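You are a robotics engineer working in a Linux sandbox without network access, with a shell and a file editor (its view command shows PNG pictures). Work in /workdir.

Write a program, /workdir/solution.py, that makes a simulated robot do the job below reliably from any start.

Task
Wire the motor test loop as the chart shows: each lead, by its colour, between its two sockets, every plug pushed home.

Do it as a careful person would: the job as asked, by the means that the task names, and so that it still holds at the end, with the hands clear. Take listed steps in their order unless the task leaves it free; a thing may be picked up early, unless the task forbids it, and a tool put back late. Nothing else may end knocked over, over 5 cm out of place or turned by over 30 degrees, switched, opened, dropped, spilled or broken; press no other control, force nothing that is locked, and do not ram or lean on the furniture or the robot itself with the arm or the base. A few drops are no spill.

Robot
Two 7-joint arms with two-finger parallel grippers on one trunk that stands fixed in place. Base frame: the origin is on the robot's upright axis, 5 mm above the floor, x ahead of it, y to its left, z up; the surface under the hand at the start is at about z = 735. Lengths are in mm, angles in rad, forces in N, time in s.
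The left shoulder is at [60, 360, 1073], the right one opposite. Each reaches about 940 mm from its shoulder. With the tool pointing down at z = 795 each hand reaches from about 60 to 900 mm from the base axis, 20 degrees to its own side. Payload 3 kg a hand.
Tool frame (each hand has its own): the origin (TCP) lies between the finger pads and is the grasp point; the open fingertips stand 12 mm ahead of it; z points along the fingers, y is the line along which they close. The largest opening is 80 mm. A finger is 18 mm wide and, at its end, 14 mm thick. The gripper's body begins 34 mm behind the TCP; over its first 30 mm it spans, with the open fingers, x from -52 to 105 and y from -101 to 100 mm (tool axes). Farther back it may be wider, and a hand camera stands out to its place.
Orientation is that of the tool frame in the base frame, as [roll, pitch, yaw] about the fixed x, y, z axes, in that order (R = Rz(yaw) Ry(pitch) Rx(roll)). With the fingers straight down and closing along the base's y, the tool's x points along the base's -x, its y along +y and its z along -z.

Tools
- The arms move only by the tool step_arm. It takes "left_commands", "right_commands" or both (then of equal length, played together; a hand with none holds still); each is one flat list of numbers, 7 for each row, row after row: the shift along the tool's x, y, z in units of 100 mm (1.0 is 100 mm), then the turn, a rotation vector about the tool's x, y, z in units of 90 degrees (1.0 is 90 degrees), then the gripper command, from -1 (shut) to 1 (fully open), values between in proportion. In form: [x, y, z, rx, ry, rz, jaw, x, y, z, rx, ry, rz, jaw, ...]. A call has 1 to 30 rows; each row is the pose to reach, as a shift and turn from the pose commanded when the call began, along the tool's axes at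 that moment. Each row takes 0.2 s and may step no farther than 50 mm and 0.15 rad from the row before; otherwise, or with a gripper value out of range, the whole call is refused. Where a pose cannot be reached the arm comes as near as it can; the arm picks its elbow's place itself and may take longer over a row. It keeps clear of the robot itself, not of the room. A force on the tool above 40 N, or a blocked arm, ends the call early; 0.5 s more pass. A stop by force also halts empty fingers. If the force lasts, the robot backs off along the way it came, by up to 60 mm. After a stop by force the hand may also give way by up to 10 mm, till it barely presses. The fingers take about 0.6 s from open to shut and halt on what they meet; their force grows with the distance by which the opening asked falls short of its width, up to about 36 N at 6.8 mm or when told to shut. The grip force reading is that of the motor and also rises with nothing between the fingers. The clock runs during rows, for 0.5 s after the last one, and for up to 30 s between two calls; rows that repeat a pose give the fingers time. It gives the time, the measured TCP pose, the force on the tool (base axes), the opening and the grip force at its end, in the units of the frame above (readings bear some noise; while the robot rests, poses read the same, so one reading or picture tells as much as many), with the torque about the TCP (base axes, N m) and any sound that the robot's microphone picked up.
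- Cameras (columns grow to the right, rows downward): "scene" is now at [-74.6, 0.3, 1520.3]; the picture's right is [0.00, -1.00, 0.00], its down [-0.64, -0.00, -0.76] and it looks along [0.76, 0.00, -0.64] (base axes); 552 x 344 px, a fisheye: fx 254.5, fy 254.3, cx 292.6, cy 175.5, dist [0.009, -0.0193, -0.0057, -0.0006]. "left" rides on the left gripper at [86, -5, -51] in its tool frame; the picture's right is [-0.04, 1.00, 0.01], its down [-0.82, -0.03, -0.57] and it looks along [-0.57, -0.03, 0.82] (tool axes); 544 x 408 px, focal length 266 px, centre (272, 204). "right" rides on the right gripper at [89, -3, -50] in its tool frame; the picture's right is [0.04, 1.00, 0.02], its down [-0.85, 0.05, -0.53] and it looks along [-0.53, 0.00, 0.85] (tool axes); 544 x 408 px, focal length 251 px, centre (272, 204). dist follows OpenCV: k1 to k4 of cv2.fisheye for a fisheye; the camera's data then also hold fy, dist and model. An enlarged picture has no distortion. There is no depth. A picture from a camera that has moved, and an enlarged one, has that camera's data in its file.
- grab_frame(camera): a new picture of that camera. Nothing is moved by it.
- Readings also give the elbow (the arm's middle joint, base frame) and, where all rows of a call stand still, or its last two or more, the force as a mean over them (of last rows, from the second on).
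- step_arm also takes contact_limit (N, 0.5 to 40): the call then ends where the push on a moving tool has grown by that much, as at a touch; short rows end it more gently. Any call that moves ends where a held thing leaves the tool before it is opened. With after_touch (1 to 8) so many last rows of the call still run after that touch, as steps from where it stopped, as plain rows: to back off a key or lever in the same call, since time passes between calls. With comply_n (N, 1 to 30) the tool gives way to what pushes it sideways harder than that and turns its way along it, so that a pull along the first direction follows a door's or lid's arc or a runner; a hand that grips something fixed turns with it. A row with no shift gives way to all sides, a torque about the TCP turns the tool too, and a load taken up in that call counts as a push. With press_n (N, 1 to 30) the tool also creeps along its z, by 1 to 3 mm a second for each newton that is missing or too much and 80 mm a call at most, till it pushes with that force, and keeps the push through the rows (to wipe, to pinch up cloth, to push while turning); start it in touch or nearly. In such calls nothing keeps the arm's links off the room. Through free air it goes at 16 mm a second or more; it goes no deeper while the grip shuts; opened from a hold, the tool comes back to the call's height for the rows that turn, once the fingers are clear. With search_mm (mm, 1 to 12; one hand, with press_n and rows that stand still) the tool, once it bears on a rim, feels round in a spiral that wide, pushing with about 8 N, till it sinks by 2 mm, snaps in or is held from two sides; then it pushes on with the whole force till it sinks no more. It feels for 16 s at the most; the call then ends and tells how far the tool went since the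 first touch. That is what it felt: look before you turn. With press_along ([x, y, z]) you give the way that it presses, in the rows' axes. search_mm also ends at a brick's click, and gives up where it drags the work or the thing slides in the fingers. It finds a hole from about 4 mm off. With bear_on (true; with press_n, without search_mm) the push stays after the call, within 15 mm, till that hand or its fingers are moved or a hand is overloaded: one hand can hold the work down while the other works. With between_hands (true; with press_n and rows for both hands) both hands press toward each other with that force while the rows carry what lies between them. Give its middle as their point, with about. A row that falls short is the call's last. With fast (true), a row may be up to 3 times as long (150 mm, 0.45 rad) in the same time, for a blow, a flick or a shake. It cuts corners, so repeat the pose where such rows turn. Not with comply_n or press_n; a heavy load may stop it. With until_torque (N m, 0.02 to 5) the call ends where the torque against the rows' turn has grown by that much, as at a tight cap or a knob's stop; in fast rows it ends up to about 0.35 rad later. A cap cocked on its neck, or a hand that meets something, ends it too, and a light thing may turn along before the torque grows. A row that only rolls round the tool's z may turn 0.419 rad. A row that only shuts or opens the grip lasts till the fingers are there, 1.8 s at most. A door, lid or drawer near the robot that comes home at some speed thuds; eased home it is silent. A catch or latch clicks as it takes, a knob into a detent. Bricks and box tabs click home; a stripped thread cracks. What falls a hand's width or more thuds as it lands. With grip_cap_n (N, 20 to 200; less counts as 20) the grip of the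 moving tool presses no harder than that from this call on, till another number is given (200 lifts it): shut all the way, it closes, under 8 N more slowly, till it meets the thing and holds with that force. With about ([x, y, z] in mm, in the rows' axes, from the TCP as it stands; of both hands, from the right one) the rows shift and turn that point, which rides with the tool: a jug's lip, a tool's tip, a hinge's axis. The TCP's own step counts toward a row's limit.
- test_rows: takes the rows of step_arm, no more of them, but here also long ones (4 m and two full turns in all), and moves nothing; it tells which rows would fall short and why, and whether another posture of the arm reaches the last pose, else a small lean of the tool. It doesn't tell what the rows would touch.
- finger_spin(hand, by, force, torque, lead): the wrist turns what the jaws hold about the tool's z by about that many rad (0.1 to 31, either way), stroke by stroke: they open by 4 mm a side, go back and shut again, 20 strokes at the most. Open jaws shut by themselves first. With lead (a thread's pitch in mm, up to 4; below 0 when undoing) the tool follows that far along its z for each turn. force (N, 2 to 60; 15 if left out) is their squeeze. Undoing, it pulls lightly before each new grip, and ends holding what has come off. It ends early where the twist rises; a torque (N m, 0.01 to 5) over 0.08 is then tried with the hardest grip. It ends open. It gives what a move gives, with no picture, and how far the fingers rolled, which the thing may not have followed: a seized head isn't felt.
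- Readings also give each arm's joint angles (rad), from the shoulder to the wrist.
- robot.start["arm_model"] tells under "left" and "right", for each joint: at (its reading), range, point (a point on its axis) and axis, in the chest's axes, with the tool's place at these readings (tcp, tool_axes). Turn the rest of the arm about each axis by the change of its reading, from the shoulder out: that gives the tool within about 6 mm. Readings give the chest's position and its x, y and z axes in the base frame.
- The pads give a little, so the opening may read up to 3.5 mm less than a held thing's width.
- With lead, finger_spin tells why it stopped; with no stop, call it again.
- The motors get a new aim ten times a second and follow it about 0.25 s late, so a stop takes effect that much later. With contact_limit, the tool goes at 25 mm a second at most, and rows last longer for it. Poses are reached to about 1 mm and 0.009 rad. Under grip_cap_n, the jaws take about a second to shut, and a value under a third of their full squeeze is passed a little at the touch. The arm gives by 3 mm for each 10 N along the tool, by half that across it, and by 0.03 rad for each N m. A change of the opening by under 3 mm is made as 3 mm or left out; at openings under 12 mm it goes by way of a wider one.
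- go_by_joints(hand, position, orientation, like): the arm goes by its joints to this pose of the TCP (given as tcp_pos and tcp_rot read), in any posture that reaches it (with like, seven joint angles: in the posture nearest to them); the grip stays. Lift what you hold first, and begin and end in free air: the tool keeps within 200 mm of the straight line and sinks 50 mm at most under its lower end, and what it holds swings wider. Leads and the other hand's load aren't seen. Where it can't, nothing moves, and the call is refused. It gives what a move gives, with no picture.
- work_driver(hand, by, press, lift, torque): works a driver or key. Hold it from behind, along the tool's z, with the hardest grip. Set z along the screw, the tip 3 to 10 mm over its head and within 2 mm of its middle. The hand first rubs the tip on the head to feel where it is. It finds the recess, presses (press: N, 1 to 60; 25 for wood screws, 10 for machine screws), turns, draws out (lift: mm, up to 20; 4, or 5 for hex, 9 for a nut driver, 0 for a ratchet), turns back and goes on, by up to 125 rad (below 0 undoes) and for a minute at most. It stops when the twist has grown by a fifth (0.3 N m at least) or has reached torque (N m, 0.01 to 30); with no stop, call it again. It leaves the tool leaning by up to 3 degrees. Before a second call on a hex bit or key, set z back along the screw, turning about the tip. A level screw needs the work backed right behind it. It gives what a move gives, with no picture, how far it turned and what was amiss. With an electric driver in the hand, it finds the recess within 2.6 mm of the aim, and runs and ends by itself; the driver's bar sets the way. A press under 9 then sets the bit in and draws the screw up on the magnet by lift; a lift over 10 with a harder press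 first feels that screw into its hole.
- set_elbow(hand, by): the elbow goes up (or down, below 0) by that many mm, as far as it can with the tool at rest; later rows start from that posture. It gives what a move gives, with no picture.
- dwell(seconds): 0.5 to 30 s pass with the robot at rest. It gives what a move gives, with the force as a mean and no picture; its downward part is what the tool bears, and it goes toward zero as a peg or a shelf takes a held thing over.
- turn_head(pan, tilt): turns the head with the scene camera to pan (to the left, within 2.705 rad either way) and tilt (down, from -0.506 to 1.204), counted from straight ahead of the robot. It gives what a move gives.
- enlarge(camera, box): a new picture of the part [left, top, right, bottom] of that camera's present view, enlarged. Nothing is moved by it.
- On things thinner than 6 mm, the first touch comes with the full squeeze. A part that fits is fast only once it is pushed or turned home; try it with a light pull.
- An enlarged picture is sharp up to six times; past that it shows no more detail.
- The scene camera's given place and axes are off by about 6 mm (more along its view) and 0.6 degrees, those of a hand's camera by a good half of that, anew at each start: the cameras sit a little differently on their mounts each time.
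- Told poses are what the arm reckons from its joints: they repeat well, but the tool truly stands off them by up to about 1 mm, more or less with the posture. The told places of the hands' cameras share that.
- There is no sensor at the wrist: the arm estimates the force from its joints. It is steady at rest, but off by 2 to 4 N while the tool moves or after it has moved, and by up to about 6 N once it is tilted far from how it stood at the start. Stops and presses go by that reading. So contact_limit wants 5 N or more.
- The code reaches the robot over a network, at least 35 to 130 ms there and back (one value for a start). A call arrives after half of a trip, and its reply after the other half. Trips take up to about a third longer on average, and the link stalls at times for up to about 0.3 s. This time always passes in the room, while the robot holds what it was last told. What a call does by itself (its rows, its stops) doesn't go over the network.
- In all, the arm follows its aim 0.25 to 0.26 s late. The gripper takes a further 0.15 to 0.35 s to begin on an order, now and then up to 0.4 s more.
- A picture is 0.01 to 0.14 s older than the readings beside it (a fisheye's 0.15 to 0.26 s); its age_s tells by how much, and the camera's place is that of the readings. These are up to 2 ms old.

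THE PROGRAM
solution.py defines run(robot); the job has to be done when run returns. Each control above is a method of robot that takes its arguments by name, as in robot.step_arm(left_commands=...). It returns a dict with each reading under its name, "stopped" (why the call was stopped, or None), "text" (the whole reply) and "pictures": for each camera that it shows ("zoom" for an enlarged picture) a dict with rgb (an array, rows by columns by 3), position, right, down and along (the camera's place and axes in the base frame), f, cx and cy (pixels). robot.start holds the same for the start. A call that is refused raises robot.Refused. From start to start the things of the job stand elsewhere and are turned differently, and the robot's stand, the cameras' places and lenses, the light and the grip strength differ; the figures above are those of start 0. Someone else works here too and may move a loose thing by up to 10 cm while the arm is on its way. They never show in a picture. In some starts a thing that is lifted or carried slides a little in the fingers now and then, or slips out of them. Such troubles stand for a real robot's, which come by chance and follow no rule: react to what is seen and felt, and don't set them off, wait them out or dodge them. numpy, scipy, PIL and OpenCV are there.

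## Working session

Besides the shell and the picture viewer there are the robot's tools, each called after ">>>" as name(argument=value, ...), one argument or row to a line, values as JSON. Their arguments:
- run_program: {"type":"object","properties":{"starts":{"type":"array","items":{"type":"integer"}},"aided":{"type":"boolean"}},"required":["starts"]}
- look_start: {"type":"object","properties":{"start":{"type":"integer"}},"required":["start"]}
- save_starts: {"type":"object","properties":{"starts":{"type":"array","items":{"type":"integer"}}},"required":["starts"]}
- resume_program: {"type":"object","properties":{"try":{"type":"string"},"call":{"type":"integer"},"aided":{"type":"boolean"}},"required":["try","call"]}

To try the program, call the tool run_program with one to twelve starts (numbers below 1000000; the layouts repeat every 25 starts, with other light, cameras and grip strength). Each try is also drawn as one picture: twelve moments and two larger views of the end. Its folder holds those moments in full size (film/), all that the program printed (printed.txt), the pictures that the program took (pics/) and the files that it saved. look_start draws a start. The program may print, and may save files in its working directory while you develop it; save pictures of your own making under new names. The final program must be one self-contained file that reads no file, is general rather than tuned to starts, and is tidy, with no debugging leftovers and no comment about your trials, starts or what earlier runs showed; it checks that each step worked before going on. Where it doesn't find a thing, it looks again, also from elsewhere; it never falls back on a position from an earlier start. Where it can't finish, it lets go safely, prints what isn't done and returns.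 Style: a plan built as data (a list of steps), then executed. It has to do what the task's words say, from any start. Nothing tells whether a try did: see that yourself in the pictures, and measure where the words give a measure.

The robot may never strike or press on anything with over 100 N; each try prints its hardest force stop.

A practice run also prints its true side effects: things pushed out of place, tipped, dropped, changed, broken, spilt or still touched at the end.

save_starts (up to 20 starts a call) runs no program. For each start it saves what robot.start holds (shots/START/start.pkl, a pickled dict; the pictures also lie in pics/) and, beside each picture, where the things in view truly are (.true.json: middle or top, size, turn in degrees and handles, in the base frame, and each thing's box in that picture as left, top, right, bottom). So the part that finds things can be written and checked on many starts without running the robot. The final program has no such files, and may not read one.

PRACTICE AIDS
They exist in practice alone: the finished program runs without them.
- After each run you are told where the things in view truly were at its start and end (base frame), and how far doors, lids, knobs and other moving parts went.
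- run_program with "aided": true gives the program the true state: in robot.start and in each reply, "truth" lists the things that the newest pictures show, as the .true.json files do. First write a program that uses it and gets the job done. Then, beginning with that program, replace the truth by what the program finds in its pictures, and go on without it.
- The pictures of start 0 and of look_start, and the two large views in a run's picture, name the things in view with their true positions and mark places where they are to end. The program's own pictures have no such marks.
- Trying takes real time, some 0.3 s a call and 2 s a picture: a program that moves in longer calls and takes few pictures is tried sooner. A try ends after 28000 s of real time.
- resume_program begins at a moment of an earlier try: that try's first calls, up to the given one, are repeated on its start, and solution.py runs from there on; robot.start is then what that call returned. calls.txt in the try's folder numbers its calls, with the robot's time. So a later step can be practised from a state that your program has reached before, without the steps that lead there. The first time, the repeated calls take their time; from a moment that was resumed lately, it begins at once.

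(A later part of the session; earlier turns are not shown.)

```bash
cd /workdir && cat src/c_map.py src/d_arm.py
```

```text
# ---------------------------------------------------------------- the table and what lies on it

class Bench:
    """The row of boxes. Its own axes run into the sockets, to the left and up from the table."""

    def __init__(self, sockets):
        self.sockets = np.array(sockets)
        self.heading = heading_of(self.sockets[:2].mean(0) - self.sockets[-2:].mean(0)) - np.pi / 2
        self.axes = np.array([along(self.heading), across(self.heading), UP])
        self.origin = self.sockets.mean(0) - SOCKET_HEIGHT * UP
        self.half_length = length(self.sockets[0] - self.sockets[-1]) / 2
        self.outline = None  # corners of the table top, once it has been seen

    @property
    def table_z(self):
        return self.origin[2]

    def local(self, points):
        return (np.asarray(points) - self.origin) @ self.axes.T

    def world(self, points):
        return self.origin + np.asarray(points, float) @ self.axes

    def at_height(self, points, height):
        return np.asarray(points) * [1, 1, 0] + (self.table_z + height) * UP

    def blocks(self):
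        """Low and high corners, in the bench's axes, of the boxes and the fittings on them."""
        blocks = []
        for foot in self.local(self.sockets.reshape(BOXES, 2, 3).mean(1)) * [1, 1, 0]:
            blocks.append((foot + [0, -BOX_WIDTH / 2, 0], foot + [BOX_DEPTH, BOX_WIDTH / 2, BOX_HEIGHT]))
            blocks.append((foot + [10, -42, BOX_HEIGHT], foot + [BOX_DEPTH - 10, 42, BOX_FITTING_HEIGHT]))
        return blocks

    def hulls(self):
        return [self.world(grid(*zip(low, high))) for low, high in self.blocks()]


@dataclass
class Plug:
    colour: str
    front: np.ndarray  # middle of the barrel's front face
    heading: float  # the way that the pin points
    score: float = 0.0

    def behind(self, distance):
        return self.front - distance * along(self.heading)


@dataclass
class Cord:
    """Points on a lead, its headings there towards a chosen place, and how far along it that is."""
    points: np.ndarray
    headings: np.ndarray
    distances: np.ndarray

    def where(self, mask):
        return Cord(self.points[mask], self.headings[mask], self.distances[mask])


def label_pixels(rgb, usable, surely_table, cell):
    """Labels for a picture from above, and the mask of what looks like the bare table top."""
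    smooth = blur(rgb, 0.7)
    logs = np.log(smooth + 12)
    table = np.median(logs[surely_table if surely_table.sum() * cell ** 2 > 3000 else usable], axis=0)
    tint = logs - logs[..., 1:2]
    off_tint = np.abs(tint - (table - table[1])).max(-1)
    off_light = np.abs(logs[..., 1] - table[1])
    plain = shrink(usable & (off_tint < 0.17) & (off_light < 0.6), 1.5)
    for _ in range(2):
        weight = blur(plain, 9 / cell)[..., None] + 0.01
        ground = (blur(logs * plain[..., None], 9 / cell) + 0.01 * table) / weight
        red, green, blue = np.moveaxis(logs - ground, -1, 0)
        plain &= np.abs(green) < 0.15
    warm, cool = tint[..., 0], tint[..., 2]
    light = (red + green) / 2
    glaring = (smooth[..., 0] > 225) & (light > 0.2) & (green - blue > -0.1)
    greyish = np.abs(warm - cool) < 0.55 * (ground[..., 0] - ground[..., 2])
    tests = {
        "red": (warm > 0.6) & (red - green > 0.3),
        "green": (warm < -0.22) & (red - green < -0.3) & (cool < -0.15),
        "blue": (cool > 0.15) & (cool - warm > 0.3),
        "yellow": (((1.4 * light - blue > 0.3) & (green - blue > 0.08)) | glaring) & (red - green < 0.2),
    }
    apart = ~grow(np.any(list(tests.values()), axis=0), 2.5 / cell)
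    dark = (light < -0.9) | ((light < -0.55) & (greyish | (red - blue < -0.15)))
    sheen = (greyish & grow(dark & apart, 3 / cell)) | shrink(grow(dark & apart, 2 / cell), 2 / cell)
    core = ((dark | sheen) & apart) | (light < -1.1)
    tests["black"] = core | (grow(core, 1.5 / cell) & (light < -0.4))
    odd = (np.abs(red - green) > 0.14) | (np.abs(blue - green) > 0.18) | (green > 0.3) | dark
    labels = np.select([~usable, *tests.values(), odd], [UNSEEN, *map(COLOURS.index, tests), OTHER], TABLE)
    return labels.astype(np.uint8), plain & (off_light < 0.33)


class TableMap:
    """What some views show on the table, as a grid of labels along the base's x and y."""

    def __init__(self, bench, views, corners, cell, height, hulls=()):
        self.bench, self.cell, self.eye = bench, cell, views[0].origin
        self.low = bench.at_height(np.min(corners, axis=0), height)
        shape = tuple((np.ptp(corners, axis=0)[:2] / cell).astype(int) + 1)
        points = self.points(np.indices(shape).transpose(1, 2, 0))
        self.labels = np.full(shape, UNSEEN, np.uint8)
        self.bare = np.zeros(shape, bool)
        self.on_table = self.inside([bench.outline]) if bench.outline is not None else np.ones(shape, bool)
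        shadows = [self.seen_at(hull) for hull in bench.hulls() + list(hulls) if hull[:, 2].min() < self.eye[2] - 20]
        free = self.on_table & ~grow(self.inside(shadows), 1.5 / cell)
        before = self.inside([bench.world(grid([-250, 0], [-300, 400], [0]))])
        for view in views:
            usable = free & view.shows(points)
            if usable.sum() * cell ** 2 < 1500:
                continue
            window = ndimage.find_objects(usable.astype(np.uint8))[0]
            labels, bare = label_pixels(view.resample(points[window]), usable[window], (usable & before)[window], cell)
            self.labels[window] = np.where(self.labels[window] == UNSEEN, labels, self.labels[window])
            self.bare[window] |= bare
        self.drop_shadows(bench.local(points)[..., 0] < -8)
        self.bulky = self.find_bulky() & (np.abs(bench.local(points)[..., 1]) > bench.half_length)
        self.labels[self.bulky] = OTHER
        self.traces, self.distances = {}, {}

    def points(self, indices):
        indices = np.asarray(indices, float)
        return self.low + np.concatenate([indices * self.cell, np.zeros_like(indices[..., :1])], -1)

    def indices(self, points):
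        return (np.asarray(points) - self.low)[..., :2] / self.cell

    def at(self, image, points):
        return pick_pixels(image, self.indices(points)[..., ::-1])

    def seen_at(self, points, z=None):
        """Where the sight lines through points meet the level z, by default that of the map."""
        drop = np.maximum(self.eye[2] - points[..., 2:], 15.0)
        return self.eye + (points - self.eye) * (self.eye[2] - (self.low[2] if z is None else z)) / drop

    def inside(self, hulls):
        mask = np.zeros(self.labels.shape, np.uint8)
        for hull in hulls:
            cv2.fillConvexPoly(mask, cv2.convexHull(np.round(self.indices(hull)[:, ::-1]).astype(np.int32)), 1)
        return mask > 0

    def table_outline(self):
        top = grow(shrink(self.bare, 3 / self.cell), 10 / self.cell)
        parts, _ = ndimage.label(shrink(top, 9 / self.cell))
        cells = np.argwhere(parts == np.bincount(parts.ravel())[1:].argmax() + 1)
        return self.points(cv2.convexHull(cells.astype(np.int32))[:, 0])

    def drop_shadows(self, before_boxes):
        """Dark patches that lie wholly between the boxes or beside other leads are no part of the black lead."""
        black = self.labels == BLACK
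        parts, count = ndimage.label(grow(black, 1.5))
        in_the_open = black & before_boxes & ~grow(self.labels < BLACK, 5 / self.cell)
        areas = np.bincount(parts[in_the_open], minlength=count + 1) * self.cell ** 2
        self.labels[black & (areas < 45)[parts]] = OTHER

    def find_bulky(self):
        """Things other than leads: patches that are too broad for a plug and have no cord."""
        cords = np.zeros(self.labels.shape, bool)
        for index in range(len(COLOURS)):
            mask = self.labels == index
            parts, count = ndimage.label(grow(mask, 1.5 / self.cell))
            spans = [max(s.stop - s.start for s in box) * self.cell for box in ndimage.find_objects(parts)]
            cords |= np.r_[False, np.greater(spans, 62)][parts]
        things = (self.labels != TABLE) & (self.labels != UNSEEN) & ~grow(cords, 2 / self.cell)
        cores = shrink(grow(things, 3 / self.cell), 11.5 / self.cell)
        return grow(cores, 12 / self.cell) & ~cords

    def plugs(self, colour):
        """Loose plugs of a colour, the clearest first: broad stretches in which a cord ends."""
        own = self.labels == COLOURS.index(colour)
        unsure = (grow((self.labels < TABLE) & ~own, 1 / self.cell) | (self.labels == UNSEEN)) & ~own
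        present = blur(own + 0.5 * unsure, 0.8 / self.cell)
        absent = 1 - blur(own, 0.8 / self.cell)
        seeds = np.argwhere(blur(own, 3 / self.cell) > 0.72)
        seeds = self.points(seeds[(seeds % max(1, round(2 / self.cell)) == 0).all(1)])
        poses = np.array([[x, y, h] for x, y, _ in seeds for h in np.arange(32) * np.pi / 16]).reshape(-1, 3)
        scores = self.plug_scores(poses, present, absent)
        found = []
        while len(poses) and scores.max() > 0.45 and len(found) < 6:
            pose = poses[scores.argmax()]
            keep = length(poses[:, :2] - pose[:2]) > 10
            poses, scores = poses[keep], scores[keep]
            for step in (1.0, 0.3):
                tries = pose + grid(*[np.arange(-3, 4) * step] * 3) * [1, 1, 0.05]
                fits = self.plug_scores(tries, present, absent)
                pose = tries[fits >= fits.max() - 0.004].mean(0)
            middle = self.seen_at(np.r_[pose[:2], self.low[2]], self.bench.table_z + PLUG_RADIUS)
            plug = Plug(colour, middle + BARREL / 2 * along(pose[2]), wrap(pose[2]), fits.max())
            if plug.score > 0.55 and all(length(middle - p.behind(BARREL / 2)) > 9 for p in found):
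                found.append(plug)
        return sorted(found, key=lambda plug: -plug.score)

    def plug_scores(self, poses, present, absent):
        """How well plugs fit whose barrels have these middles and headings (x, y, heading)."""
        middles = np.column_stack([poses[:, :2], np.full(len(poses), self.low[2])])
        ahead, aside = along(poses[:, 2]), across(poses[:, 2])
        slant = (middles - self.eye) / (self.eye[2] - self.low[2])
        wide = PLUG_RADIUS * np.hypot(1, (slant * aside).sum(1))
        long = BARREL / 2 + 0.7 * PLUG_RADIUS * np.abs((slant * ahead).sum(1))

        def probe(image, spots):
            """Spots are given in half lengths and half widths of the barrel as it is seen."""
            return self.at(image, middles[:, None] + (ahead * long[:, None])[:, None] * spots[:, :1]
                           + (aside * wide[:, None])[:, None] * spots[:, 1:])

        stations = np.linspace(-0.75, 0.75, 6)
        parts = [
            probe(present, grid(stations, [-0.75, 0.75])).mean(1),
            probe(present, grid([0.9], [-0.5, 0, 0.5])).mean(1),
            probe(present, grid([-1.1, -1.3, -1.5], [0])).mean(1),
            probe(present, grid([-2.5], np.linspace(-1.6, 1.6, 13))).max(1) / 0.8,
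            probe(absent, grid(stations, [-1.3, 1.3])).mean(1),
            probe(absent, grid([1.12, 1.25], [-0.7, 0.7])).mean(1),
            probe(absent, grid([2.3], np.linspace(-1, 1, 7))).min(1) * 0.35 + 0.65,
        ]
        return np.prod(np.clip(parts, 0.02, 1), axis=0) ** 0.5

    def barrel_seen(self, colour, point, heading, stations):
        """For each station ahead of a point, whether the colour is as broad there as a barrel."""
        own = (self.labels == COLOURS.index(colour)).astype(np.float32)
        axis = point + np.outer(stations, along(heading))
        return np.mean([self.at(own, axis + aside * across(heading)) for aside in np.linspace(-5, 5, 11)], axis=0) > 0.62

    def trace(self, colour):
        """Points along a cord, its headings there (either way round), and the links between them.

        Links also span the stretches on which the cord is hidden.
        """
        if colour not in self.traces:
            own = self.labels == COLOURS.index(colour)
            ridge = blur(own, 1.5 / self.cell)
            crest = ridge > np.maximum(0.45, 0.93 * ndimage.maximum_filter(ridge, int(3 / self.cell) | 1))
            cells = np.argwhere(own & crest)
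            cells = cells[np.argsort(-blur(own, 2.5 / self.cell)[tuple(cells.T)])]
            cells = cells[np.unique(cells // round(7 / self.cell), axis=0, return_index=True)[1]]
            dx, dy = np.gradient(ridge)
            twice = [blur(part, 3 / self.cell)[tuple(cells.T)] for part in (2 * dx * dy, dx * dx - dy * dy)]
            points = self.points(cells)
            gaps = length(points[:, None] - points)
            between = points[:, None] + (points - points[:, None]) * np.linspace(0.1, 0.9, 9)[:, None, None, None]
            covered = self.at(self.distances_to(self.labels != TABLE), between).max(0) < 2.5
            links = np.where(gaps < np.where(covered, 220, 22), gaps + 0.2 * np.maximum(gaps - 14, 0), 0)
            self.traces[colour] = points, np.arctan2(*twice) / 2 + np.pi / 2, sparse.csr_matrix(links)
        return self.traces[colour]

    def cord(self, colour, start):
        """The part of a lead that can be followed from the point start."""
        points, headings, links = self.trace(colour)
        if not len(points):
            return Cord(points, headings, np.zeros(0))
        points = self.seen_at(points, self.bench.table_z + CORD_RADIUS)
        gaps = length((points - start)[:, :2])
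        distances = csgraph.dijkstra(links, indices=gaps.argmin()) + gaps.min()
        points, headings, distances = (values[np.isfinite(distances)] for values in (points, headings, distances))
        steps, gains = points - points[:, None], distances - distances[:, None]
        near = (length(steps) < 22) & (np.abs(gains) < 30)
        away = (np.einsum("ijk,ik->ij", steps, along(headings)) * gains * near).sum(1) > 0
        return Cord(points, wrap(headings + np.pi * away), distances)

    def clearances(self, colour):
        """Two images: the distance to the lead of this colour, and to everything else."""
        if colour not in self.distances:
            own = self.labels == COLOURS.index(colour)
            odd = (self.labels == OTHER) | (self.labels == BLACK)
            odd = grow(shrink(odd & ~grow(own, 4 / self.cell), 1.1 / self.cell), 1.1 / self.cell)
            foreign = (odd | ((self.labels < BLACK) & ~own)).astype(np.uint8)
            for other in set(COLOURS) - {colour}:
                points, _, links = self.trace(other)
                solid = ((links > 0).sum(1) - (links > 14).sum(1)).A1 > 0
                for ends in np.transpose(csgraph.minimum_spanning_tree(links[solid][:, solid]).nonzero()):
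                    first, last = np.round(self.indices(points[solid][ends])[:, ::-1]).astype(int).tolist()
                    cv2.line(foreign, first, last, 1, round(3 / self.cell))
            foreign[self.labels == UNSEEN] = 0
            self.distances[colour] = self.distances_to(own), self.distances_to(foreign > 0)
        return self.distances[colour]

    def distances_to(self, mask):
        return np.minimum(cv2.distanceTransform((~mask).astype(np.uint8), cv2.DIST_L2, 5) * self.cell, 999)


class Skyline:
    """The heights above the table that a hand has to clear: boxes, seated plugs, other things."""

    CELL = 2.0
    LOW = np.array([-520.0, -700.0])
    SHAPE = (380, 750)

    def __init__(self, bench, survey, seated):
        self.bench = bench
        cells = self.LOW + np.indices(self.SHAPE).transpose(1, 2, 0) * self.CELL
        floor = bench.world(np.dstack([cells, np.zeros(self.SHAPE)]))
        heights = 38.0 * (survey.at(survey.bulky.astype(np.float32), floor) > 0.5)
        plugs = [(foot + [-BARREL - CONE - 12, -7, 0], foot + [0, 7, PLUG_RADIUS])
                 for foot in bench.local(bench.sockets[list(seated)])]
        for low, high in bench.blocks() + plugs:
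            under = ((cells >= low[:2]) & (cells <= high[:2])).all(-1)
            heights[under] = np.maximum(heights[under], high[2])
        self.heights = cv2.dilate(heights, disc(5 / self.CELL))

    def clears(self, points):
        """Whether all points, along the last axis but one, are above what stands there."""
        local = self.bench.local(points)
        cells = np.clip(np.round((local[..., :2] - self.LOW) / self.CELL), 0, np.subtract(self.SHAPE, 1)).astype(int)
        heights = self.heights[cells[..., 0], cells[..., 1]]
        return ((heights == 0) | (local[..., 2] > heights + 3)).all(-1)


# ---------------------------------------------------------------- the robot

FINGER_TIP, FINGER_HALF_WIDTH, FINGER_THICKNESS = 12.0, 9.0, 14.5
PARK_JOINTS = [-0.19, -0.24, 0.0, 2.31, 0.0, 1.07, -1.76]


def tool_axes(heading, tilt):
    """Tool rotation(s) with the camera towards heading and the fingers tilted that way too."""
    level, tilt = along(heading), np.asarray(tilt, float)[..., None]
    x = np.cos(tilt) * level + np.sin(tilt) * UP
    z = np.sin(tilt) * level - np.cos(tilt) * UP
    return np.stack([x, np.cross(z, x), z], -1)


def finger_drop(tilt):
    """How far the lowest edge of the fingers is below the TCP."""
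    return FINGER_TIP * np.cos(tilt) + FINGER_HALF_WIDTH * np.abs(np.sin(tilt))


def finger_hulls(opening):
    """Corner points of the two fingers, in the tool's axes."""
    finger = np.vstack([grid([-9, 9], [0, FINGER_THICKNESS], [FINGER_TIP, -5]), grid([-11, 11], [10, 27], [-24, -35])])
    return [(finger + [0, opening / 2, 0]) * [1, side, 1] for side in (-1, 1)]


@dataclass(frozen=True)
class Pose:
    position: np.ndarray
    heading: float  # not wrapped: it also tells which way round the wrist is turned
    tilt: float

    @property
    def axes(self):
        return tool_axes(self.heading, self.tilt)

    def shifted(self, by):
        return replace(self, position=self.position + by)

    def at_z(self, z):
        return self.shifted((z - self.position[2]) * UP)


def interpolate(poses, step, turn=0.13):
    """The poses after the first, with as many between them as the step and the turn call for."""
    path = []
    for a, b in zip(poses, poses[1:]):
        shift, swing, lean = b.position - a.position, b.heading - a.heading, b.tilt - a.tilt
        count = int(max(length(shift) / step, np.hypot(swing, lean) / turn)) + 1
        path += [Pose(a.position + part * shift, a.heading + part * swing, a.tilt + part * lean)
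                 for part in np.arange(1, count + 1) / count]
    return path


def enlarge(robot, camera, size, pixel, zoom, square=False):
    half = (np.full(2, size[0]) if square else np.asarray(size)) / zoom / 2
    middle = np.clip(pixel, half, size - half)
    return robot.enlarge(camera=camera, box=np.r_[middle - half, middle + half].tolist())["pictures"]["zoom"]


class Head:
    """The scene camera, a fisheye of which only enlarged, undistorted parts are used."""

    def __init__(self, robot):
        self.robot = robot
        self.frame = None
        self.shift, self.turn = np.zeros(3), np.zeros(3)

    def aim(self, pan, tilt):
        self.robot.turn_head(pan=float(pan), tilt=float(tilt))
        self.robot.dwell(seconds=0.5)
        self.frame = self.robot.grab_frame(camera="scene")["pictures"]["scene"]

    def look(self, point, zoom):
        frame = View(self.frame, self.shift, self.turn)
        local = (point - frame.origin) @ frame.axes
        radius = max(length(local[:2]), 1e-6)
        angle = np.arctan2(radius, local[2])
        angle *= 1 + sum(k * angle ** (2 * i + 2) for i, k in enumerate(self.frame.get("dist", ())))
        pixel = frame.centre + frame.focal * angle * local[:2] / radius
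        return View(enlarge(self.robot, "scene", frame.size, pixel, zoom, square=True), self.shift, self.turn)

    def register(self, picture, pixels, points):
        """Correct the camera's place so that the points fall on their pixels."""
        def misfit(guess):
            misses = View(picture, guess[:3], guess[3:]).project(points) - pixels
            return np.r_[misses.ravel() / 0.5, guess[:3] / 6, guess[3:] / 0.01]

        fit = optimize.least_squares(misfit, np.zeros(6), x_scale=[6] * 3 + [0.01] * 3, loss="soft_l1").x
        self.shift, self.turn = fit[:3], fit[3:]


class Arm:
    """One arm with its gripper and camera."""

    def __init__(self, robot, name):
        self.robot, self.name = robot, name
        self.side = 1 if name == "left" else -1
        self.reply = robot.start
        self.shoulder = np.add(robot.start["chest position"], robot.start["arm_model"][name]["point"][0])
        self.park_pose = Pose(self.shoulder + [460, self.side * 90, 10], self.side * np.pi / 2, 0.0)
        self.asked_opening = self.opening
        self.sounds = []
        self.take_measured_as_aim()
        frame = View(robot.start["pictures"][name])
        self.frame = frame
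        self.camera_axes = self.axes.T @ frame.axes
        self.camera_place = self.axes.T @ (frame.origin - self.position)
        self.camera_shift = np.zeros(3)

    # Readings

    @property
    def position(self):
        return np.array(self.reply[f"{self.name}_tcp_pos"])

    @property
    def axes(self):
        return Rotation.from_euler("xyz", self.reply[f"{self.name}_tcp_rot"]).as_matrix()

    @property
    def opening(self):
        return self.reply[f"{self.name}_opening"]

    @property
    def is_shut(self):
        return self.asked_opening == 0

    def last_heard(self, *kinds):
        """The latest of these sounds since the arm's sounds were cleared; else None."""
        return next((sound for sound in reversed(self.sounds) if sound in kinds), None)

    def to_base(self, points):
        return self.position + np.asarray(points) @ self.axes.T

    def to_tool(self, points):
        return (np.asarray(points) - self.position) @ self.axes

    def take_measured_as_aim(self):
        heading = self.wrist_heading(heading_of(self.axes[:, 1]) + np.pi / 2, self.position)
        tilt = np.arctan2(self.axes[:, 2] @ along(heading), -self.axes[2, 2])
        self.aim, self.aim_axes = Pose(self.position, float(heading), float(tilt)), self.axes

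    # Reach and shape

    def wrist_heading(self, heading, position):
        """The heading, give or take full turns, that is nearest the middle of the wrist's range."""
        middle = heading_of(position - self.shoulder) + self.side * 1.95
        return middle + wrap(heading - middle)

    def strain(self, position, heading, tilt):
        """0 for an easy pose, 1 and more where the arm is too stretched or the wrist too twisted."""
        fingers = tool_axes(heading, tilt)[..., 2]
        span = self.shoulder - (position - 210 * fingers)
        axial = (span * fingers).sum(-1)
        stretch = np.hypot(axial, np.sqrt(np.maximum(length(span) ** 2 - axial ** 2, 0)) - 88)
        twist = np.abs(heading - heading_of(position - self.shoulder) - self.side * 1.95)
        return np.maximum(np.maximum((stretch - 640) / 66, (twist - 2.1) / 0.45), 0)

    def shape(self, opening=24):
        """Points on the outside of the hand, in the tool's axes."""
        width = np.linspace(-102, 102, 17)
        camera = self.camera_place + grid([-16, 0, 16], [-16, 0, 16], [-30, 0]) @ self.camera_axes.T
        return np.vstack([*finger_hulls(opening), camera, grid([-20, 0, 20], width, [-34]),
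                          grid([-26, 26], width, [-65]), grid([-32, 32], width[::2], [-100]),
                          grid([-53], [-18, 0, 18], [-44, -85])])

    def passes(self, skyline, poses, opening=24):
        """Whether the hand, and a plug in it, stay clear of what stands along this way."""
        shape = np.vstack([self.shape(opening), [[28, 0, 30]]])
        path = [poses[0]] + interpolate(poses, 12)
        return skyline.clears(np.vstack([pose.position + shape @ pose.axes.T for pose in path]))

    def can_follow(self, poses):
        rows = self.rows(interpolate([self.aim, *poses], 400, 0.9))
        try:
            return "short" not in self.robot.test_rows(**rows)["text"]
        except self.robot.Refused:
            return False

    # Moves

    def rows(self, poses):
        rows = [np.r_[(pose.position - self.aim.position) @ self.aim_axes / 100,
                      Rotation.from_matrix(self.aim_axes.T @ pose.axes).as_rotvec() / (np.pi / 2),
                      np.clip(self.asked_opening / 40 - 1, -1, 1)] for pose in poses]
        return {f"{self.name}_commands": np.concatenate(rows).tolist()}

    def send(self, poses, **options):
        """Play one call's rows; tells whether they ran to their end."""
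        self.reply = self.robot.step_arm(**self.rows(poses), **options)
        self.sounds += re.findall("[a-z]+", str(self.reply.get("heard", "")))
        whole = not self.reply["stopped"] and "out of reach" not in self.reply["text"]
        if whole and "press_n" not in options:
            self.aim, self.aim_axes = poses[-1], poses[-1].axes
        else:
            self.take_measured_as_aim()
        return whole

    def try_move(self, *poses, step=40, opening=None, **options):
        if opening is not None:
            self.asked_opening = opening
        path = interpolate([self.aim, *poses], step)
        return all(self.send(path[i:i + 22], **options) for i in range(0, len(path), 22))

    def move(self, *poses, **options):
        if not self.try_move(*poses, **options):
            raise Setback(f"the {self.name} arm did not get there ({self.reply['stopped'] or 'out of reach'})")

    def set_opening(self, opening):
        self.try_move(self.aim, opening=opening)

    def press(self, direction, force, rows=12, lift=0.0, **options):
        """Push along a direction for some rows, in the first of which the hand rises by lift."""
        poses = [self.aim.shifted(lift * min((row + 1) / 3, 1) * UP) for row in range(rows)]
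        self.send(poses, press_n=force, press_along=(direction @ self.aim_axes).tolist(), **options)

    def park(self, clear_z):
        """Go up to clear_z, then out of the scene camera's way, and into the usual posture."""
        if self.aim is self.park_pose:
            return
        for _ in range(3):
            if (self.try_move(self.aim.at_z(max(clear_z, self.aim.position[2])))
                    and self.try_move(self.park_pose, step=48)):
                break
        else:
            if self.position[2] < clear_z - 30:
                raise Setback(f"the {self.name} arm cannot get clear")
        try:
            self.reply = self.robot.go_by_joints(
                hand=self.name, position=self.park_pose.position.tolist(), like=PARK_JOINTS,
                orientation=Rotation.from_matrix(self.park_pose.axes).as_euler("xyz").tolist())
        except self.robot.Refused:
            pass
        self.take_measured_as_aim()
        if length(self.position - self.park_pose.position) < 3:
            self.aim, self.aim_axes = self.park_pose, self.park_pose.axes

    # Camera

    def look(self, point=None, zoom=1):
        if point is None:
            return View(self.robot.grab_frame(camera=self.name)["pictures"][self.name], self.camera_shift)
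        local = (self.to_tool(point) - self.camera_place) @ self.camera_axes - self.camera_shift
        pixel = self.frame.centre + self.frame.focal * local[:2] / local[2]
        return View(enlarge(self.robot, self.name, self.frame.size, pixel, zoom), self.camera_shift)

    def calibrate_camera(self):
        """Correct the camera's place by where it sees the fingers; tells whether that worked."""
        view = View(self.look(self.to_base([5, 0, 3]), 2.1).picture)
        shift = finger_shift(view, self.position, self.axes, self.opening)
        if shift is not None:
            self.camera_shift = shift
        return shift is not None
```

```bash
cd /workdir && cat src/e_plan.py
```

```text
# ---------------------------------------------------------------- choosing what to do with a lead

PLUG_TILTS = np.radians([30, 44])  # tilts at which a hand can push a plug home without meeting a box
GRIP_BEHIND = 19.0  # from the barrel's front to the middle of the grip
STANDOFF = 75.0  # how far short of home the hand stops to look at socket and plug
USABLE_LENGTH = 440.0  # from a seated plug's tail to the front of the other plug
HANG_HEIGHT, TOUCHDOWN_HEIGHT = 545.0, 500.0  # of a hand from which a whole lead hangs
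OVERHANG = 62.0  # how far beside the fingers a cord hangs down
CARRY_HEIGHT, CLEAR_HEIGHT = 62.0, 150.0  # of the TCP: above the leads, and above everything
RELAY_COST, RAKE_COST = 3.0, 7.5  # against 0 for taking a free plug straight to its socket


@dataclass(frozen=True)
class Grasp:
    arm: Arm
    pose: Pose  # with the fingers on the table
    opening: float  # 0 for shut fingers that rake the lead along
    point: np.ndarray  # on the lead
    lead_heading: float  # of the lead there, towards the plug's pin
    to_front: float  # along the lead from there to the barrel's front
    cost: float

    @property
    def is_rake(self):
        return self.opening == 0

    @property
    def on_barrel(self):
        return self.to_front < BARREL

    @property
    def flip(self):
        """0 if the plug is on the camera's side of the hand, else half a turn."""
        return np.pi * (np.cos(self.pose.heading - self.lead_heading) < 0)

    @property
    def can_plug(self):
        return self.on_barrel and not self.flip and self.pose.tilt >= PLUG_TILTS[0]


@dataclass(frozen=True)
class Transfer:
    """Take a lead along a way: to a socket, or to a place where it is better to take."""
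    planner: "Planner"
    grasp: Grasp
    way: list
    cost: float
    socket: int = None


@dataclass(frozen=True)
class Seat:
    """Which hand's camera saw a plug home, and the gap to the box that it made out."""
    arm: Arm
    gap: float


@dataclass
class Lead:
    colour: str
    sockets: list
    seated: dict = field(default_factory=dict)  # socket -> Seat
    setbacks: list = field(default_factory=list)  # grasps that came to nothing
    moved_last: bool = False
    tries: int = 0  # since a plug last went home

    @property
    def open_sockets(self):
        return [socket for socket in self.sockets if socket not in self.seated]


def low_stretch(tilt, height):
    """From where to where, ahead of the TCP, fingertips on the table are lower than height."""
    slope, way = np.tan(np.abs(tilt)) + 1e-6, np.where(tilt < 0, -1, 1)
    edge = FINGER_TIP * np.sin(tilt) - way * FINGER_HALF_WIDTH * np.cos(tilt)
    return edge - way * height * slope, edge + way * np.minimum(height / slope, 2 * FINGER_HALF_WIDTH * np.cos(tilt))


def cheapest(things):
    return sorted(things, key=lambda thing: thing.cost)


class Planner:
    """Finds the transfers that would bring one lead on, and what they cost."""

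    def __init__(self, survey, skyline, arms, lead):
        self.survey, self.skyline, self.arms, self.lead = survey, skyline, arms, lead
        self.bench = bench = survey.bench
        self.inward = along(bench.heading)
        self.anchor = bench.sockets[min(lead.seated)] - 45 * self.inward if lead.seated else None
        self.plugs = survey.plugs(lead.colour)[:len(lead.open_sockets)]
        self.foreign = survey.clearances(lead.colour)[1]
        self.edge = survey.distances_to(~survey.on_table)

    def offers(self):
        """Pairs of a rank and a transfer, the lowest rank first; None stands for "nothing lower follows".

        A lead that has been begun goes first, then those that lie close along the boxes.
        """
        depth = max((-self.bench.local(plug.behind(GRIP_BEHIND))[0] for plug in self.plugs), default=0)
        begun = self.lead.seated or self.lead.moved_last
        delay = (-6 if begun else np.clip(depth - 40, 0, 130) / 6 + depth / 100) + self.lead.tries ** 2 / 3

        def ranked(least, find):
            yield delay + least, None
            yield from ((delay + transfer.cost, transfer) for transfer in cheapest(find()))

        kinds = (0, self.direct_transfers), (RELAY_COST, self.relays), (RAKE_COST, self.rakes)
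        return heapq.merge(*(ranked(*kind) for kind in kinds), key=lambda offer: offer[0])

    def direct_transfers(self):
        return [t for plug in self.plugs for t in self.pluggings(self.barrel_grasps(self.survey, self.arms, plug))]

    def relays(self):
        found = [self.barrel_grasps(self.survey, self.arms, plug) for plug in self.plugs]
        found += [self.cord_grasps(self.survey, self.arms, cord) for cord in self.loose_ends()]
        return [transfer for grasps in found for transfer in self.layings(grasps)]

    def revised(self, transfer, table):
        """What the same hand could do in place of a transfer, going by the map of a closer look."""
        grasp, colour, arms = transfer.grasp, self.lead.colour, [transfer.grasp.arm]
        plugs = sorted(table.plugs(colour), key=lambda plug: length(plug.behind(grasp.to_front) - grasp.point) - 100 * plug.score)
        if grasp.on_barrel and plugs:
            grasps = self.barrel_grasps(table, arms, plugs[0])
            direct = self.pluggings(grasps)
            if any(transfer.cost < RELAY_COST for transfer in direct):
                return cheapest(direct)
            by_cord = self.cord_grasps(table, arms, table.cord(colour, plugs[0].front))
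            return cheapest(direct + self.layings(grasps) + self.layings(by_cord))
        if grasp.on_barrel:
            return []
        cord = table.cord(colour, grasp.point)
        turns = wrap(2 * (cord.headings - grasp.lead_heading)) / 2
        cord = Cord(cord.points, grasp.lead_heading + turns,
                    grasp.to_front - (cord.points - grasp.point) @ along(grasp.lead_heading))
        near = (length(cord.points - grasp.point) < 30) & (np.abs(turns) < 0.8)
        return cheapest(self.layings(self.cord_grasps(table, arms, cord.where(near))))

    def loose_ends(self):
        """The cord, once from each loose end. Where no plug is seen, the end is where the cord is lost."""
        survey, colour = self.survey, self.lead.colour
        ends = [survey.cord(colour, plug.front) for plug in self.plugs]
        points = survey.trace(colour)[0]
        if len(points) and len(ends) < len(self.lead.open_sockets):
            known = ends[0] if ends else survey.cord(colour, np.median(points, axis=0) if self.anchor is None else self.anchor)
            while len(ends) < len(self.lead.open_sockets):
                known = survey.cord(colour, known.points[known.distances.argmax()])
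                ends.append(replace(known, distances=known.distances + 15))
        return ends

    # Taking hold

    def grasps(self, table, arms, cord, radius, styles):
        """The grasps that are free and in reach, the best first.

        Each style (turn of the hand from the lead, tilt, opening, cost) is tried at each point.
        """
        place, style = grid(range(len(cord.points)), range(len(styles))).astype(int).T
        points, headings, to_front = cord.points[place], cord.headings[place], cord.distances[place]
        turn, tilt, opening, cost = np.asarray(styles)[style].T
        ahead, aside = along(headings + turn), across(headings + turn)
        positions = self.bench.at_height(points - ahead * np.mean(low_stretch(tilt, radius), axis=0)[:, None],
                                         finger_drop(tilt)[:, None])
        stations = np.linspace(*low_stretch(tilt, radius / 2 + 4), 4).T

        def room(distances, offsets):
            offsets = np.hstack([offsets, -offsets])
            spots = (positions[:, None, None] + ahead[:, None, None] * stations[:, :, None, None]
                     + aside[:, None, None] * offsets[:, None, :, None])
            return table.at(distances, spots).min((1, 2))

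        own, foreign = table.clearances(self.lead.colour)
        under = opening[:, None] / 2 + np.linspace(0, FINGER_THICKNESS, 4)
        spare = room(foreign, np.hstack([under, opening[:, None] / 2 * np.linspace(0.1, 0.85, 4)]))
        astride = room(own, under + (3 if radius > CORD_RADIUS else 0))
        cost = cost + np.maximum(8 - spare, 0) ** 2 / 12 + np.maximum(3 - astride, 0) * 0.6
        cost += np.maximum(to_front - 60, 0) / 70 + self.penalty(points, tilt)
        found = []
        for arm, width in itertools.product(arms, np.unique(opening)):
            wrist = arm.wrist_heading(headings + turn, positions)
            strain = arm.strain(positions, wrist, tilt)
            good = np.flatnonzero((opening == width) & (strain < 1) & (spare > 1) & (astride > 0.8))
            hands = positions[good, None] + arm.shape(width) @ tool_axes(wrist[good], tilt[good]).transpose(0, 2, 1)
            found += [Grasp(arm, Pose(positions[i], wrist[i], tilt[i]), width, points[i], headings[i],
                            to_front[i], cost[i] + strain[i]) for i in good[self.skyline.clears(hands)]]
        return cheapest(found)

    def penalty(self, points, tilt):
        """The added cost of trying again what has failed before."""
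        return sum((length(points - failed.point) < 18) * (0.8 + 0.8 * (tilt == failed.pose.tilt))
                   for failed in self.lead.setbacks)

    def barrel_grasps(self, table, arms, plug):
        leans = [(0, PLUG_TILTS[0], 0), (0, PLUG_TILTS[1], 0.6), (0, 0, 0), (np.pi, 0, 0), (np.pi, PLUG_TILTS[0], 0.3)]
        skews = [(0, 22, 0), (0, 19, 0.4), (0, 16, 1.0), (20, 28, 0.6), (38, 40, 1.6), (52, 56, 2.8)]
        skews += [(-skew, opening, cost) for skew, opening, cost in skews if skew]
        axis = plug.behind(np.linspace(0, BARREL + CONE, 9)[:, None])
        propped = 1.5 * (table.at(table.clearances(plug.colour)[1], axis).min() < 3)
        styles = [(flip + np.radians(skew), tilt, opening, cost + more + propped)
                  for flip, tilt, cost in leans for skew, opening, more in skews]
        barrel = Cord(plug.behind(GRIP_BEHIND)[None], np.array([plug.heading]), np.array([GRIP_BEHIND]))
        return self.grasps(table, arms, barrel, PLUG_RADIUS, styles)

    def cord_grasps(self, table, arms, cord):
        """Beside the boxes the hand only fits at a slant to the cord, which turns as the fingers shut."""
        styles = [(flip + way * np.radians(skew), np.radians(tilt), opening, (skew / 45) ** 2 + abs(tilt) / 40)
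                  for flip in (0, np.pi) for tilt in (0, -15, 15, 30, 44)
                  for skew, opening in ((0, 15), (25, 25), (45, 38), (58, 52), (68, 72)) for way in {1, 1 - 2 * (skew > 0)}]
        cord = cord.where((cord.distances > BARREL + CONE + 16) & (cord.distances < 270))
        grasps = self.grasps(table, arms, cord, CORD_RADIUS, styles) if len(cord.points) else []
        return [grasp for grasp in grasps if grasp.to_front > BARREL + CONE + 4 + grasp.opening / 2]

    def rakes(self):
        """Transfers that draw the cord away from the boxes with the shut fingertips."""
        bench, survey, found = self.bench, self.survey, []
        lanes = np.linspace(-30, 30, 11)
        runs = np.arange(0, 66, 5.0)
        for cord in self.loose_ends():
            cord = cord.where((bench.local(cord.points)[:, 0] > -90) & (cord.distances > 45) & (cord.distances < 270)
                              & (np.abs(np.sin(cord.headings - bench.heading)) > 0.75))
            for point, heading, distance in zip(cord.points, cord.headings, cord.distances):
                swept = grid(runs, lanes, [0])
                swept[:, 0] = np.abs(swept[:, 1]) * 0.4 - swept[:, 0]
                free = np.minimum.accumulate(survey.at(self.foreign, point + swept @ bench.axes).reshape(len(runs), -1).min(1))
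                run = max(runs[free > 16].max(initial=0), 25)
                spare = survey.at(self.foreign, point + grid([4, 10, 16], [-14, 0, 14], [0]) @ bench.axes).min()
                slant = 14 * abs(np.tan(heading - bench.heading + np.pi / 2))
                cost = RAKE_COST + distance / 120 + max(16 - free[5], 0) / 6 + (65 - run) / 30 + 3 * (spare < 2)
                for arm, tilt, gap in itertools.product(self.arms, PLUG_TILTS, (9, 5, 2)):
                    position = bench.at_height(point + (gap + slant - low_stretch(tilt, 0)[0]) * self.inward, finger_drop(tilt))
                    pose = Pose(position, arm.wrist_heading(bench.heading, position), tilt)
                    strain = arm.strain(position, pose.heading, tilt)
                    if strain < 1 and self.skyline.clears(position + arm.shape(0) @ pose.axes.T):
                        grasp = Grasp(arm, pose, 0, point, heading, distance,
                                      cost + strain + tilt / 2 + (9 - gap) ** 2 / 30 + self.penalty(point, tilt))
                        found.append(Transfer(self, grasp, [pose.shifted(-(run + gap) * self.inward)], grasp.cost))
        return cheapest(found)[:3]

    # Going to a socket

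    def home_pose(self, arm, socket, tilt):
        """About where the hand is when its plug is home, or None if it cannot get there."""
        position = self.bench.sockets[socket] - GRIP_BEHIND * self.inward + (finger_drop(tilt) - PLUG_RADIUS) * UP
        pose = Pose(position, arm.wrist_heading(self.bench.heading, position), tilt)
        return pose if arm.strain(position, pose.heading, tilt) < 1 else None

    def pluggings(self, grasps):
        """Transfers that take a plug to a socket, for the best grasp of each arm and tilt.

        The first plug of a lead is lifted till the lead hangs free, and the other one is landed on a free spot.
        """
        best, found = {}, []
        for grasp in grasps:
            if grasp.can_plug:
                best.setdefault((grasp.arm, grasp.pose.tilt), grasp)
        for grasp, socket in itertools.product(best.values(), self.lead.open_sockets):
            arm, home = grasp.arm, self.home_pose(grasp.arm, socket, grasp.pose.tilt)
            if home is None:
                continue
            cost = grasp.cost + arm.strain(home.position, home.heading, home.tilt)
            last = [home.shifted(-STANDOFF * self.inward + 15 * UP)]
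            rest = [other for other in self.lead.open_sockets if other != socket]
            if rest:
                more, poses = self.landing(grasp, home, rest[0])
                cost, last = cost + more, poses + last
            else:
                cost += 4 * (abs(home.heading - grasp.pose.heading) > 3.6)
            if np.isfinite(cost):
                found.append(Transfer(self, grasp, self.carrying(arm, grasp.pose, last), cost, socket))
        return found

    def carrying(self, arm, start, last):
        """The way from start through the last poses, over the lowest safe height."""
        z = max(self.bench.table_z + CARRY_HEIGHT, start.position[2])
        while not arm.passes(self.skyline, [start.at_z(z), last[0].at_z(max(z, last[0].position[2]))]):
            z += 12
        return [start.at_z(z), last[0].at_z(max(z, last[0].position[2])), *last]

    # Putting a plug down

    def spot_costs(self, points, headings, sockets, scatter):
        """The cost of leaving a plug, give or take scatter, at each point with each heading."""
        bench, survey = self.bench, self.survey
        cost = np.full(len(points), np.inf)
        for taker, socket, tilt in itertools.product(self.arms, sockets, PLUG_TILTS):
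            if self.home_pose(taker, socket, tilt):
                positions, tilts = bench.at_height(points, finger_drop(tilt)), np.full(len(points), tilt)
                wrist = taker.wrist_heading(headings, positions)
                strain = np.max([taker.strain(positions, wrist + play, tilts) for play in (-0.3, 0.3)], axis=0)
                fits = (strain < 1) & (np.abs(wrist - bench.heading) < np.pi)
                way = length(points - bench.sockets[socket])
                cost = np.minimum(cost, np.where(fits, strain + way / 500 + 2 * (tilt - PLUG_TILTS[0]), np.inf))
        turn = np.minimum(np.abs(wrap(headings - bench.heading)) + 0.4, np.pi / 2)
        cost[-bench.local(points)[:, 0] < np.maximum(102 * np.sin(turn), 50) + scatter] = np.inf
        cost[survey.at(self.edge, points) < 35 + scatter] = np.inf
        cost += np.maximum(110 - survey.at(survey.distances_to(survey.bulky), points), 0) / 40
        patch = grid([-14, 0, 16], [-22, -11, 0, 11, 22])
        patches = points[:, None] + along(headings)[:, None] * patch[:, :1] + across(headings)[:, None] * patch[:, 1:]
        return cost + 4 * np.exp(-survey.at(self.foreign, patches).min(1) / scatter)

    def landing(self, grasp, home, rest):
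        """The cost and the poses of hanging the lead free and landing its tail for the socket rest."""
        bench, arm = self.bench, grasp.arm
        spots = grid(np.arange(-215, -60, 10), np.arange(-340, 381, 10), [0])
        points, beside = bench.world(spots), spots[:, 1] - bench.local(home.position)[1]
        headings = bench.heading + np.arctan2(beside / 2, spots[:, 0] + 300)
        hands = bench.at_height(points + OVERHANG * self.inward, HANG_HEIGHT)
        strain = arm.strain(hands, np.full(len(hands), home.heading), np.full(len(hands), home.tilt))
        cost = self.spot_costs(points, headings, [rest], 25) + np.where(strain < 1, 0.5 * strain, np.inf)
        cost[(np.abs(beside) < 80) | (length(points - home.position) > USABLE_LENGTH - 70)] = np.inf
        cost += 1.5 * (beside * bench.local(bench.sockets[rest] - home.position + bench.origin)[1] < 0)
        best = cost.argmin()
        hang = replace(home, position=hands[best])
        touchdown = hang.at_z(bench.table_z + TOUCHDOWN_HEIGHT)

        # The lead is drawn out along itself, so the hand rises close to where it took hold.
        way = length(hands - grasp.point) + 1000 * (strain > 0.7) + 2 * np.abs(spots[:, 0] + 160)
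        top = replace(home, position=hands[(way + 3 * np.maximum(np.abs(spots[:, 1]) - bench.half_length, 0)).argmin()])
        return 0.5 * cost[best], [top, hang, touchdown, touchdown.shifted(-130 * (along(headings[best]) + UP))]

    def laying(self, grasp, start=None):
        """The transfer that lays the grasped end where a hand can take it to its socket; else None."""
        bench, survey, arm, tilt = self.bench, self.survey, grasp.arm, grasp.pose.tilt
        spots = grid(np.arange(-250, -60, 12), np.arange(-336, 373, 12), np.radians(np.arange(-120, 121, 20)))
        points, headings = bench.world(spots * [1, 1, 0]), bench.heading + spots[:, 2]
        trail = grasp.to_front - GRIP_BEHIND
        cost = self.spot_costs(points, headings, self.lead.open_sockets, 14 + trail / 6)
        points, headings, cost = (values[np.isfinite(cost)] for values in (points, headings, cost))

        # The hand sets the dangling plug on its spot, and lays the cord down as it backs away.
        height = finger_drop(tilt) + 22 + trail
        tops = bench.at_height(points - min(0.8 * trail, OVERHANG) * along(headings), height)
        drops = bench.at_height(points - trail * along(headings), finger_drop(tilt))
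        wrist, tilts = arm.wrist_heading(headings + grasp.flip, drops), np.full(len(points), tilt)
        strain = np.maximum(arm.strain(drops, wrist, tilts), arm.strain(tops, wrist, tilts))
        cost += np.where(strain < 1, 0.5 * strain, np.inf) + (wrist - grasp.pose.heading) ** 2 / 8
        cost += length(drops - grasp.point) / 500 + np.maximum(22 - survey.at(self.foreign, drops), 0) / 30
        cost[survey.at(self.edge, drops) < 25] = np.inf
        if self.anchor is not None:
            taut = np.maximum(length(drops - self.anchor), length(tops - self.anchor)) + grasp.to_front - USABLE_LENGTH
            cost[taut > 0] = np.inf

        # A cord that is left bent or pushed together springs back and takes the plug along.
        before, behind = (survey.cord(self.lead.colour, grasp.point + way * along(grasp.lead_heading)) for way in (15, -20))
        if len(before.points) == len(behind.points) > 0:
            cord = before.where(before.distances >= behind.distances)
            if len(cord.points):
                lie = drops - cord.points[np.abs(cord.distances - 190).argmin()]
                cost += 0.6 * wrap(headings - heading_of(lie)) ** 2 + np.maximum(130 - length(lie), 0) / 60
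        for i in np.argsort(cost)[:200]:
            top, goal = Pose(tops[i], wrist[i], tilt), Pose(drops[i], wrist[i], tilt)
            if np.isfinite(cost[i]) and arm.passes(self.skyline, [top, goal]):
                way = self.carrying(arm, start or grasp.pose, [top, goal])
                return Transfer(self, grasp, way, RELAY_COST + grasp.cost + 0.5 * cost[i])
        return None

    def layings(self, grasps):
        """Transfers that lay the lead down, for the best grasp of each arm and way round."""
        best = {}
        for grasp in grasps:
            if grasp.cost < grasps[0].cost + 2.5:
                best.setdefault((grasp.arm, grasp.flip), grasp)
        return [transfer for transfer in map(self.laying, best.values()) if transfer]
```

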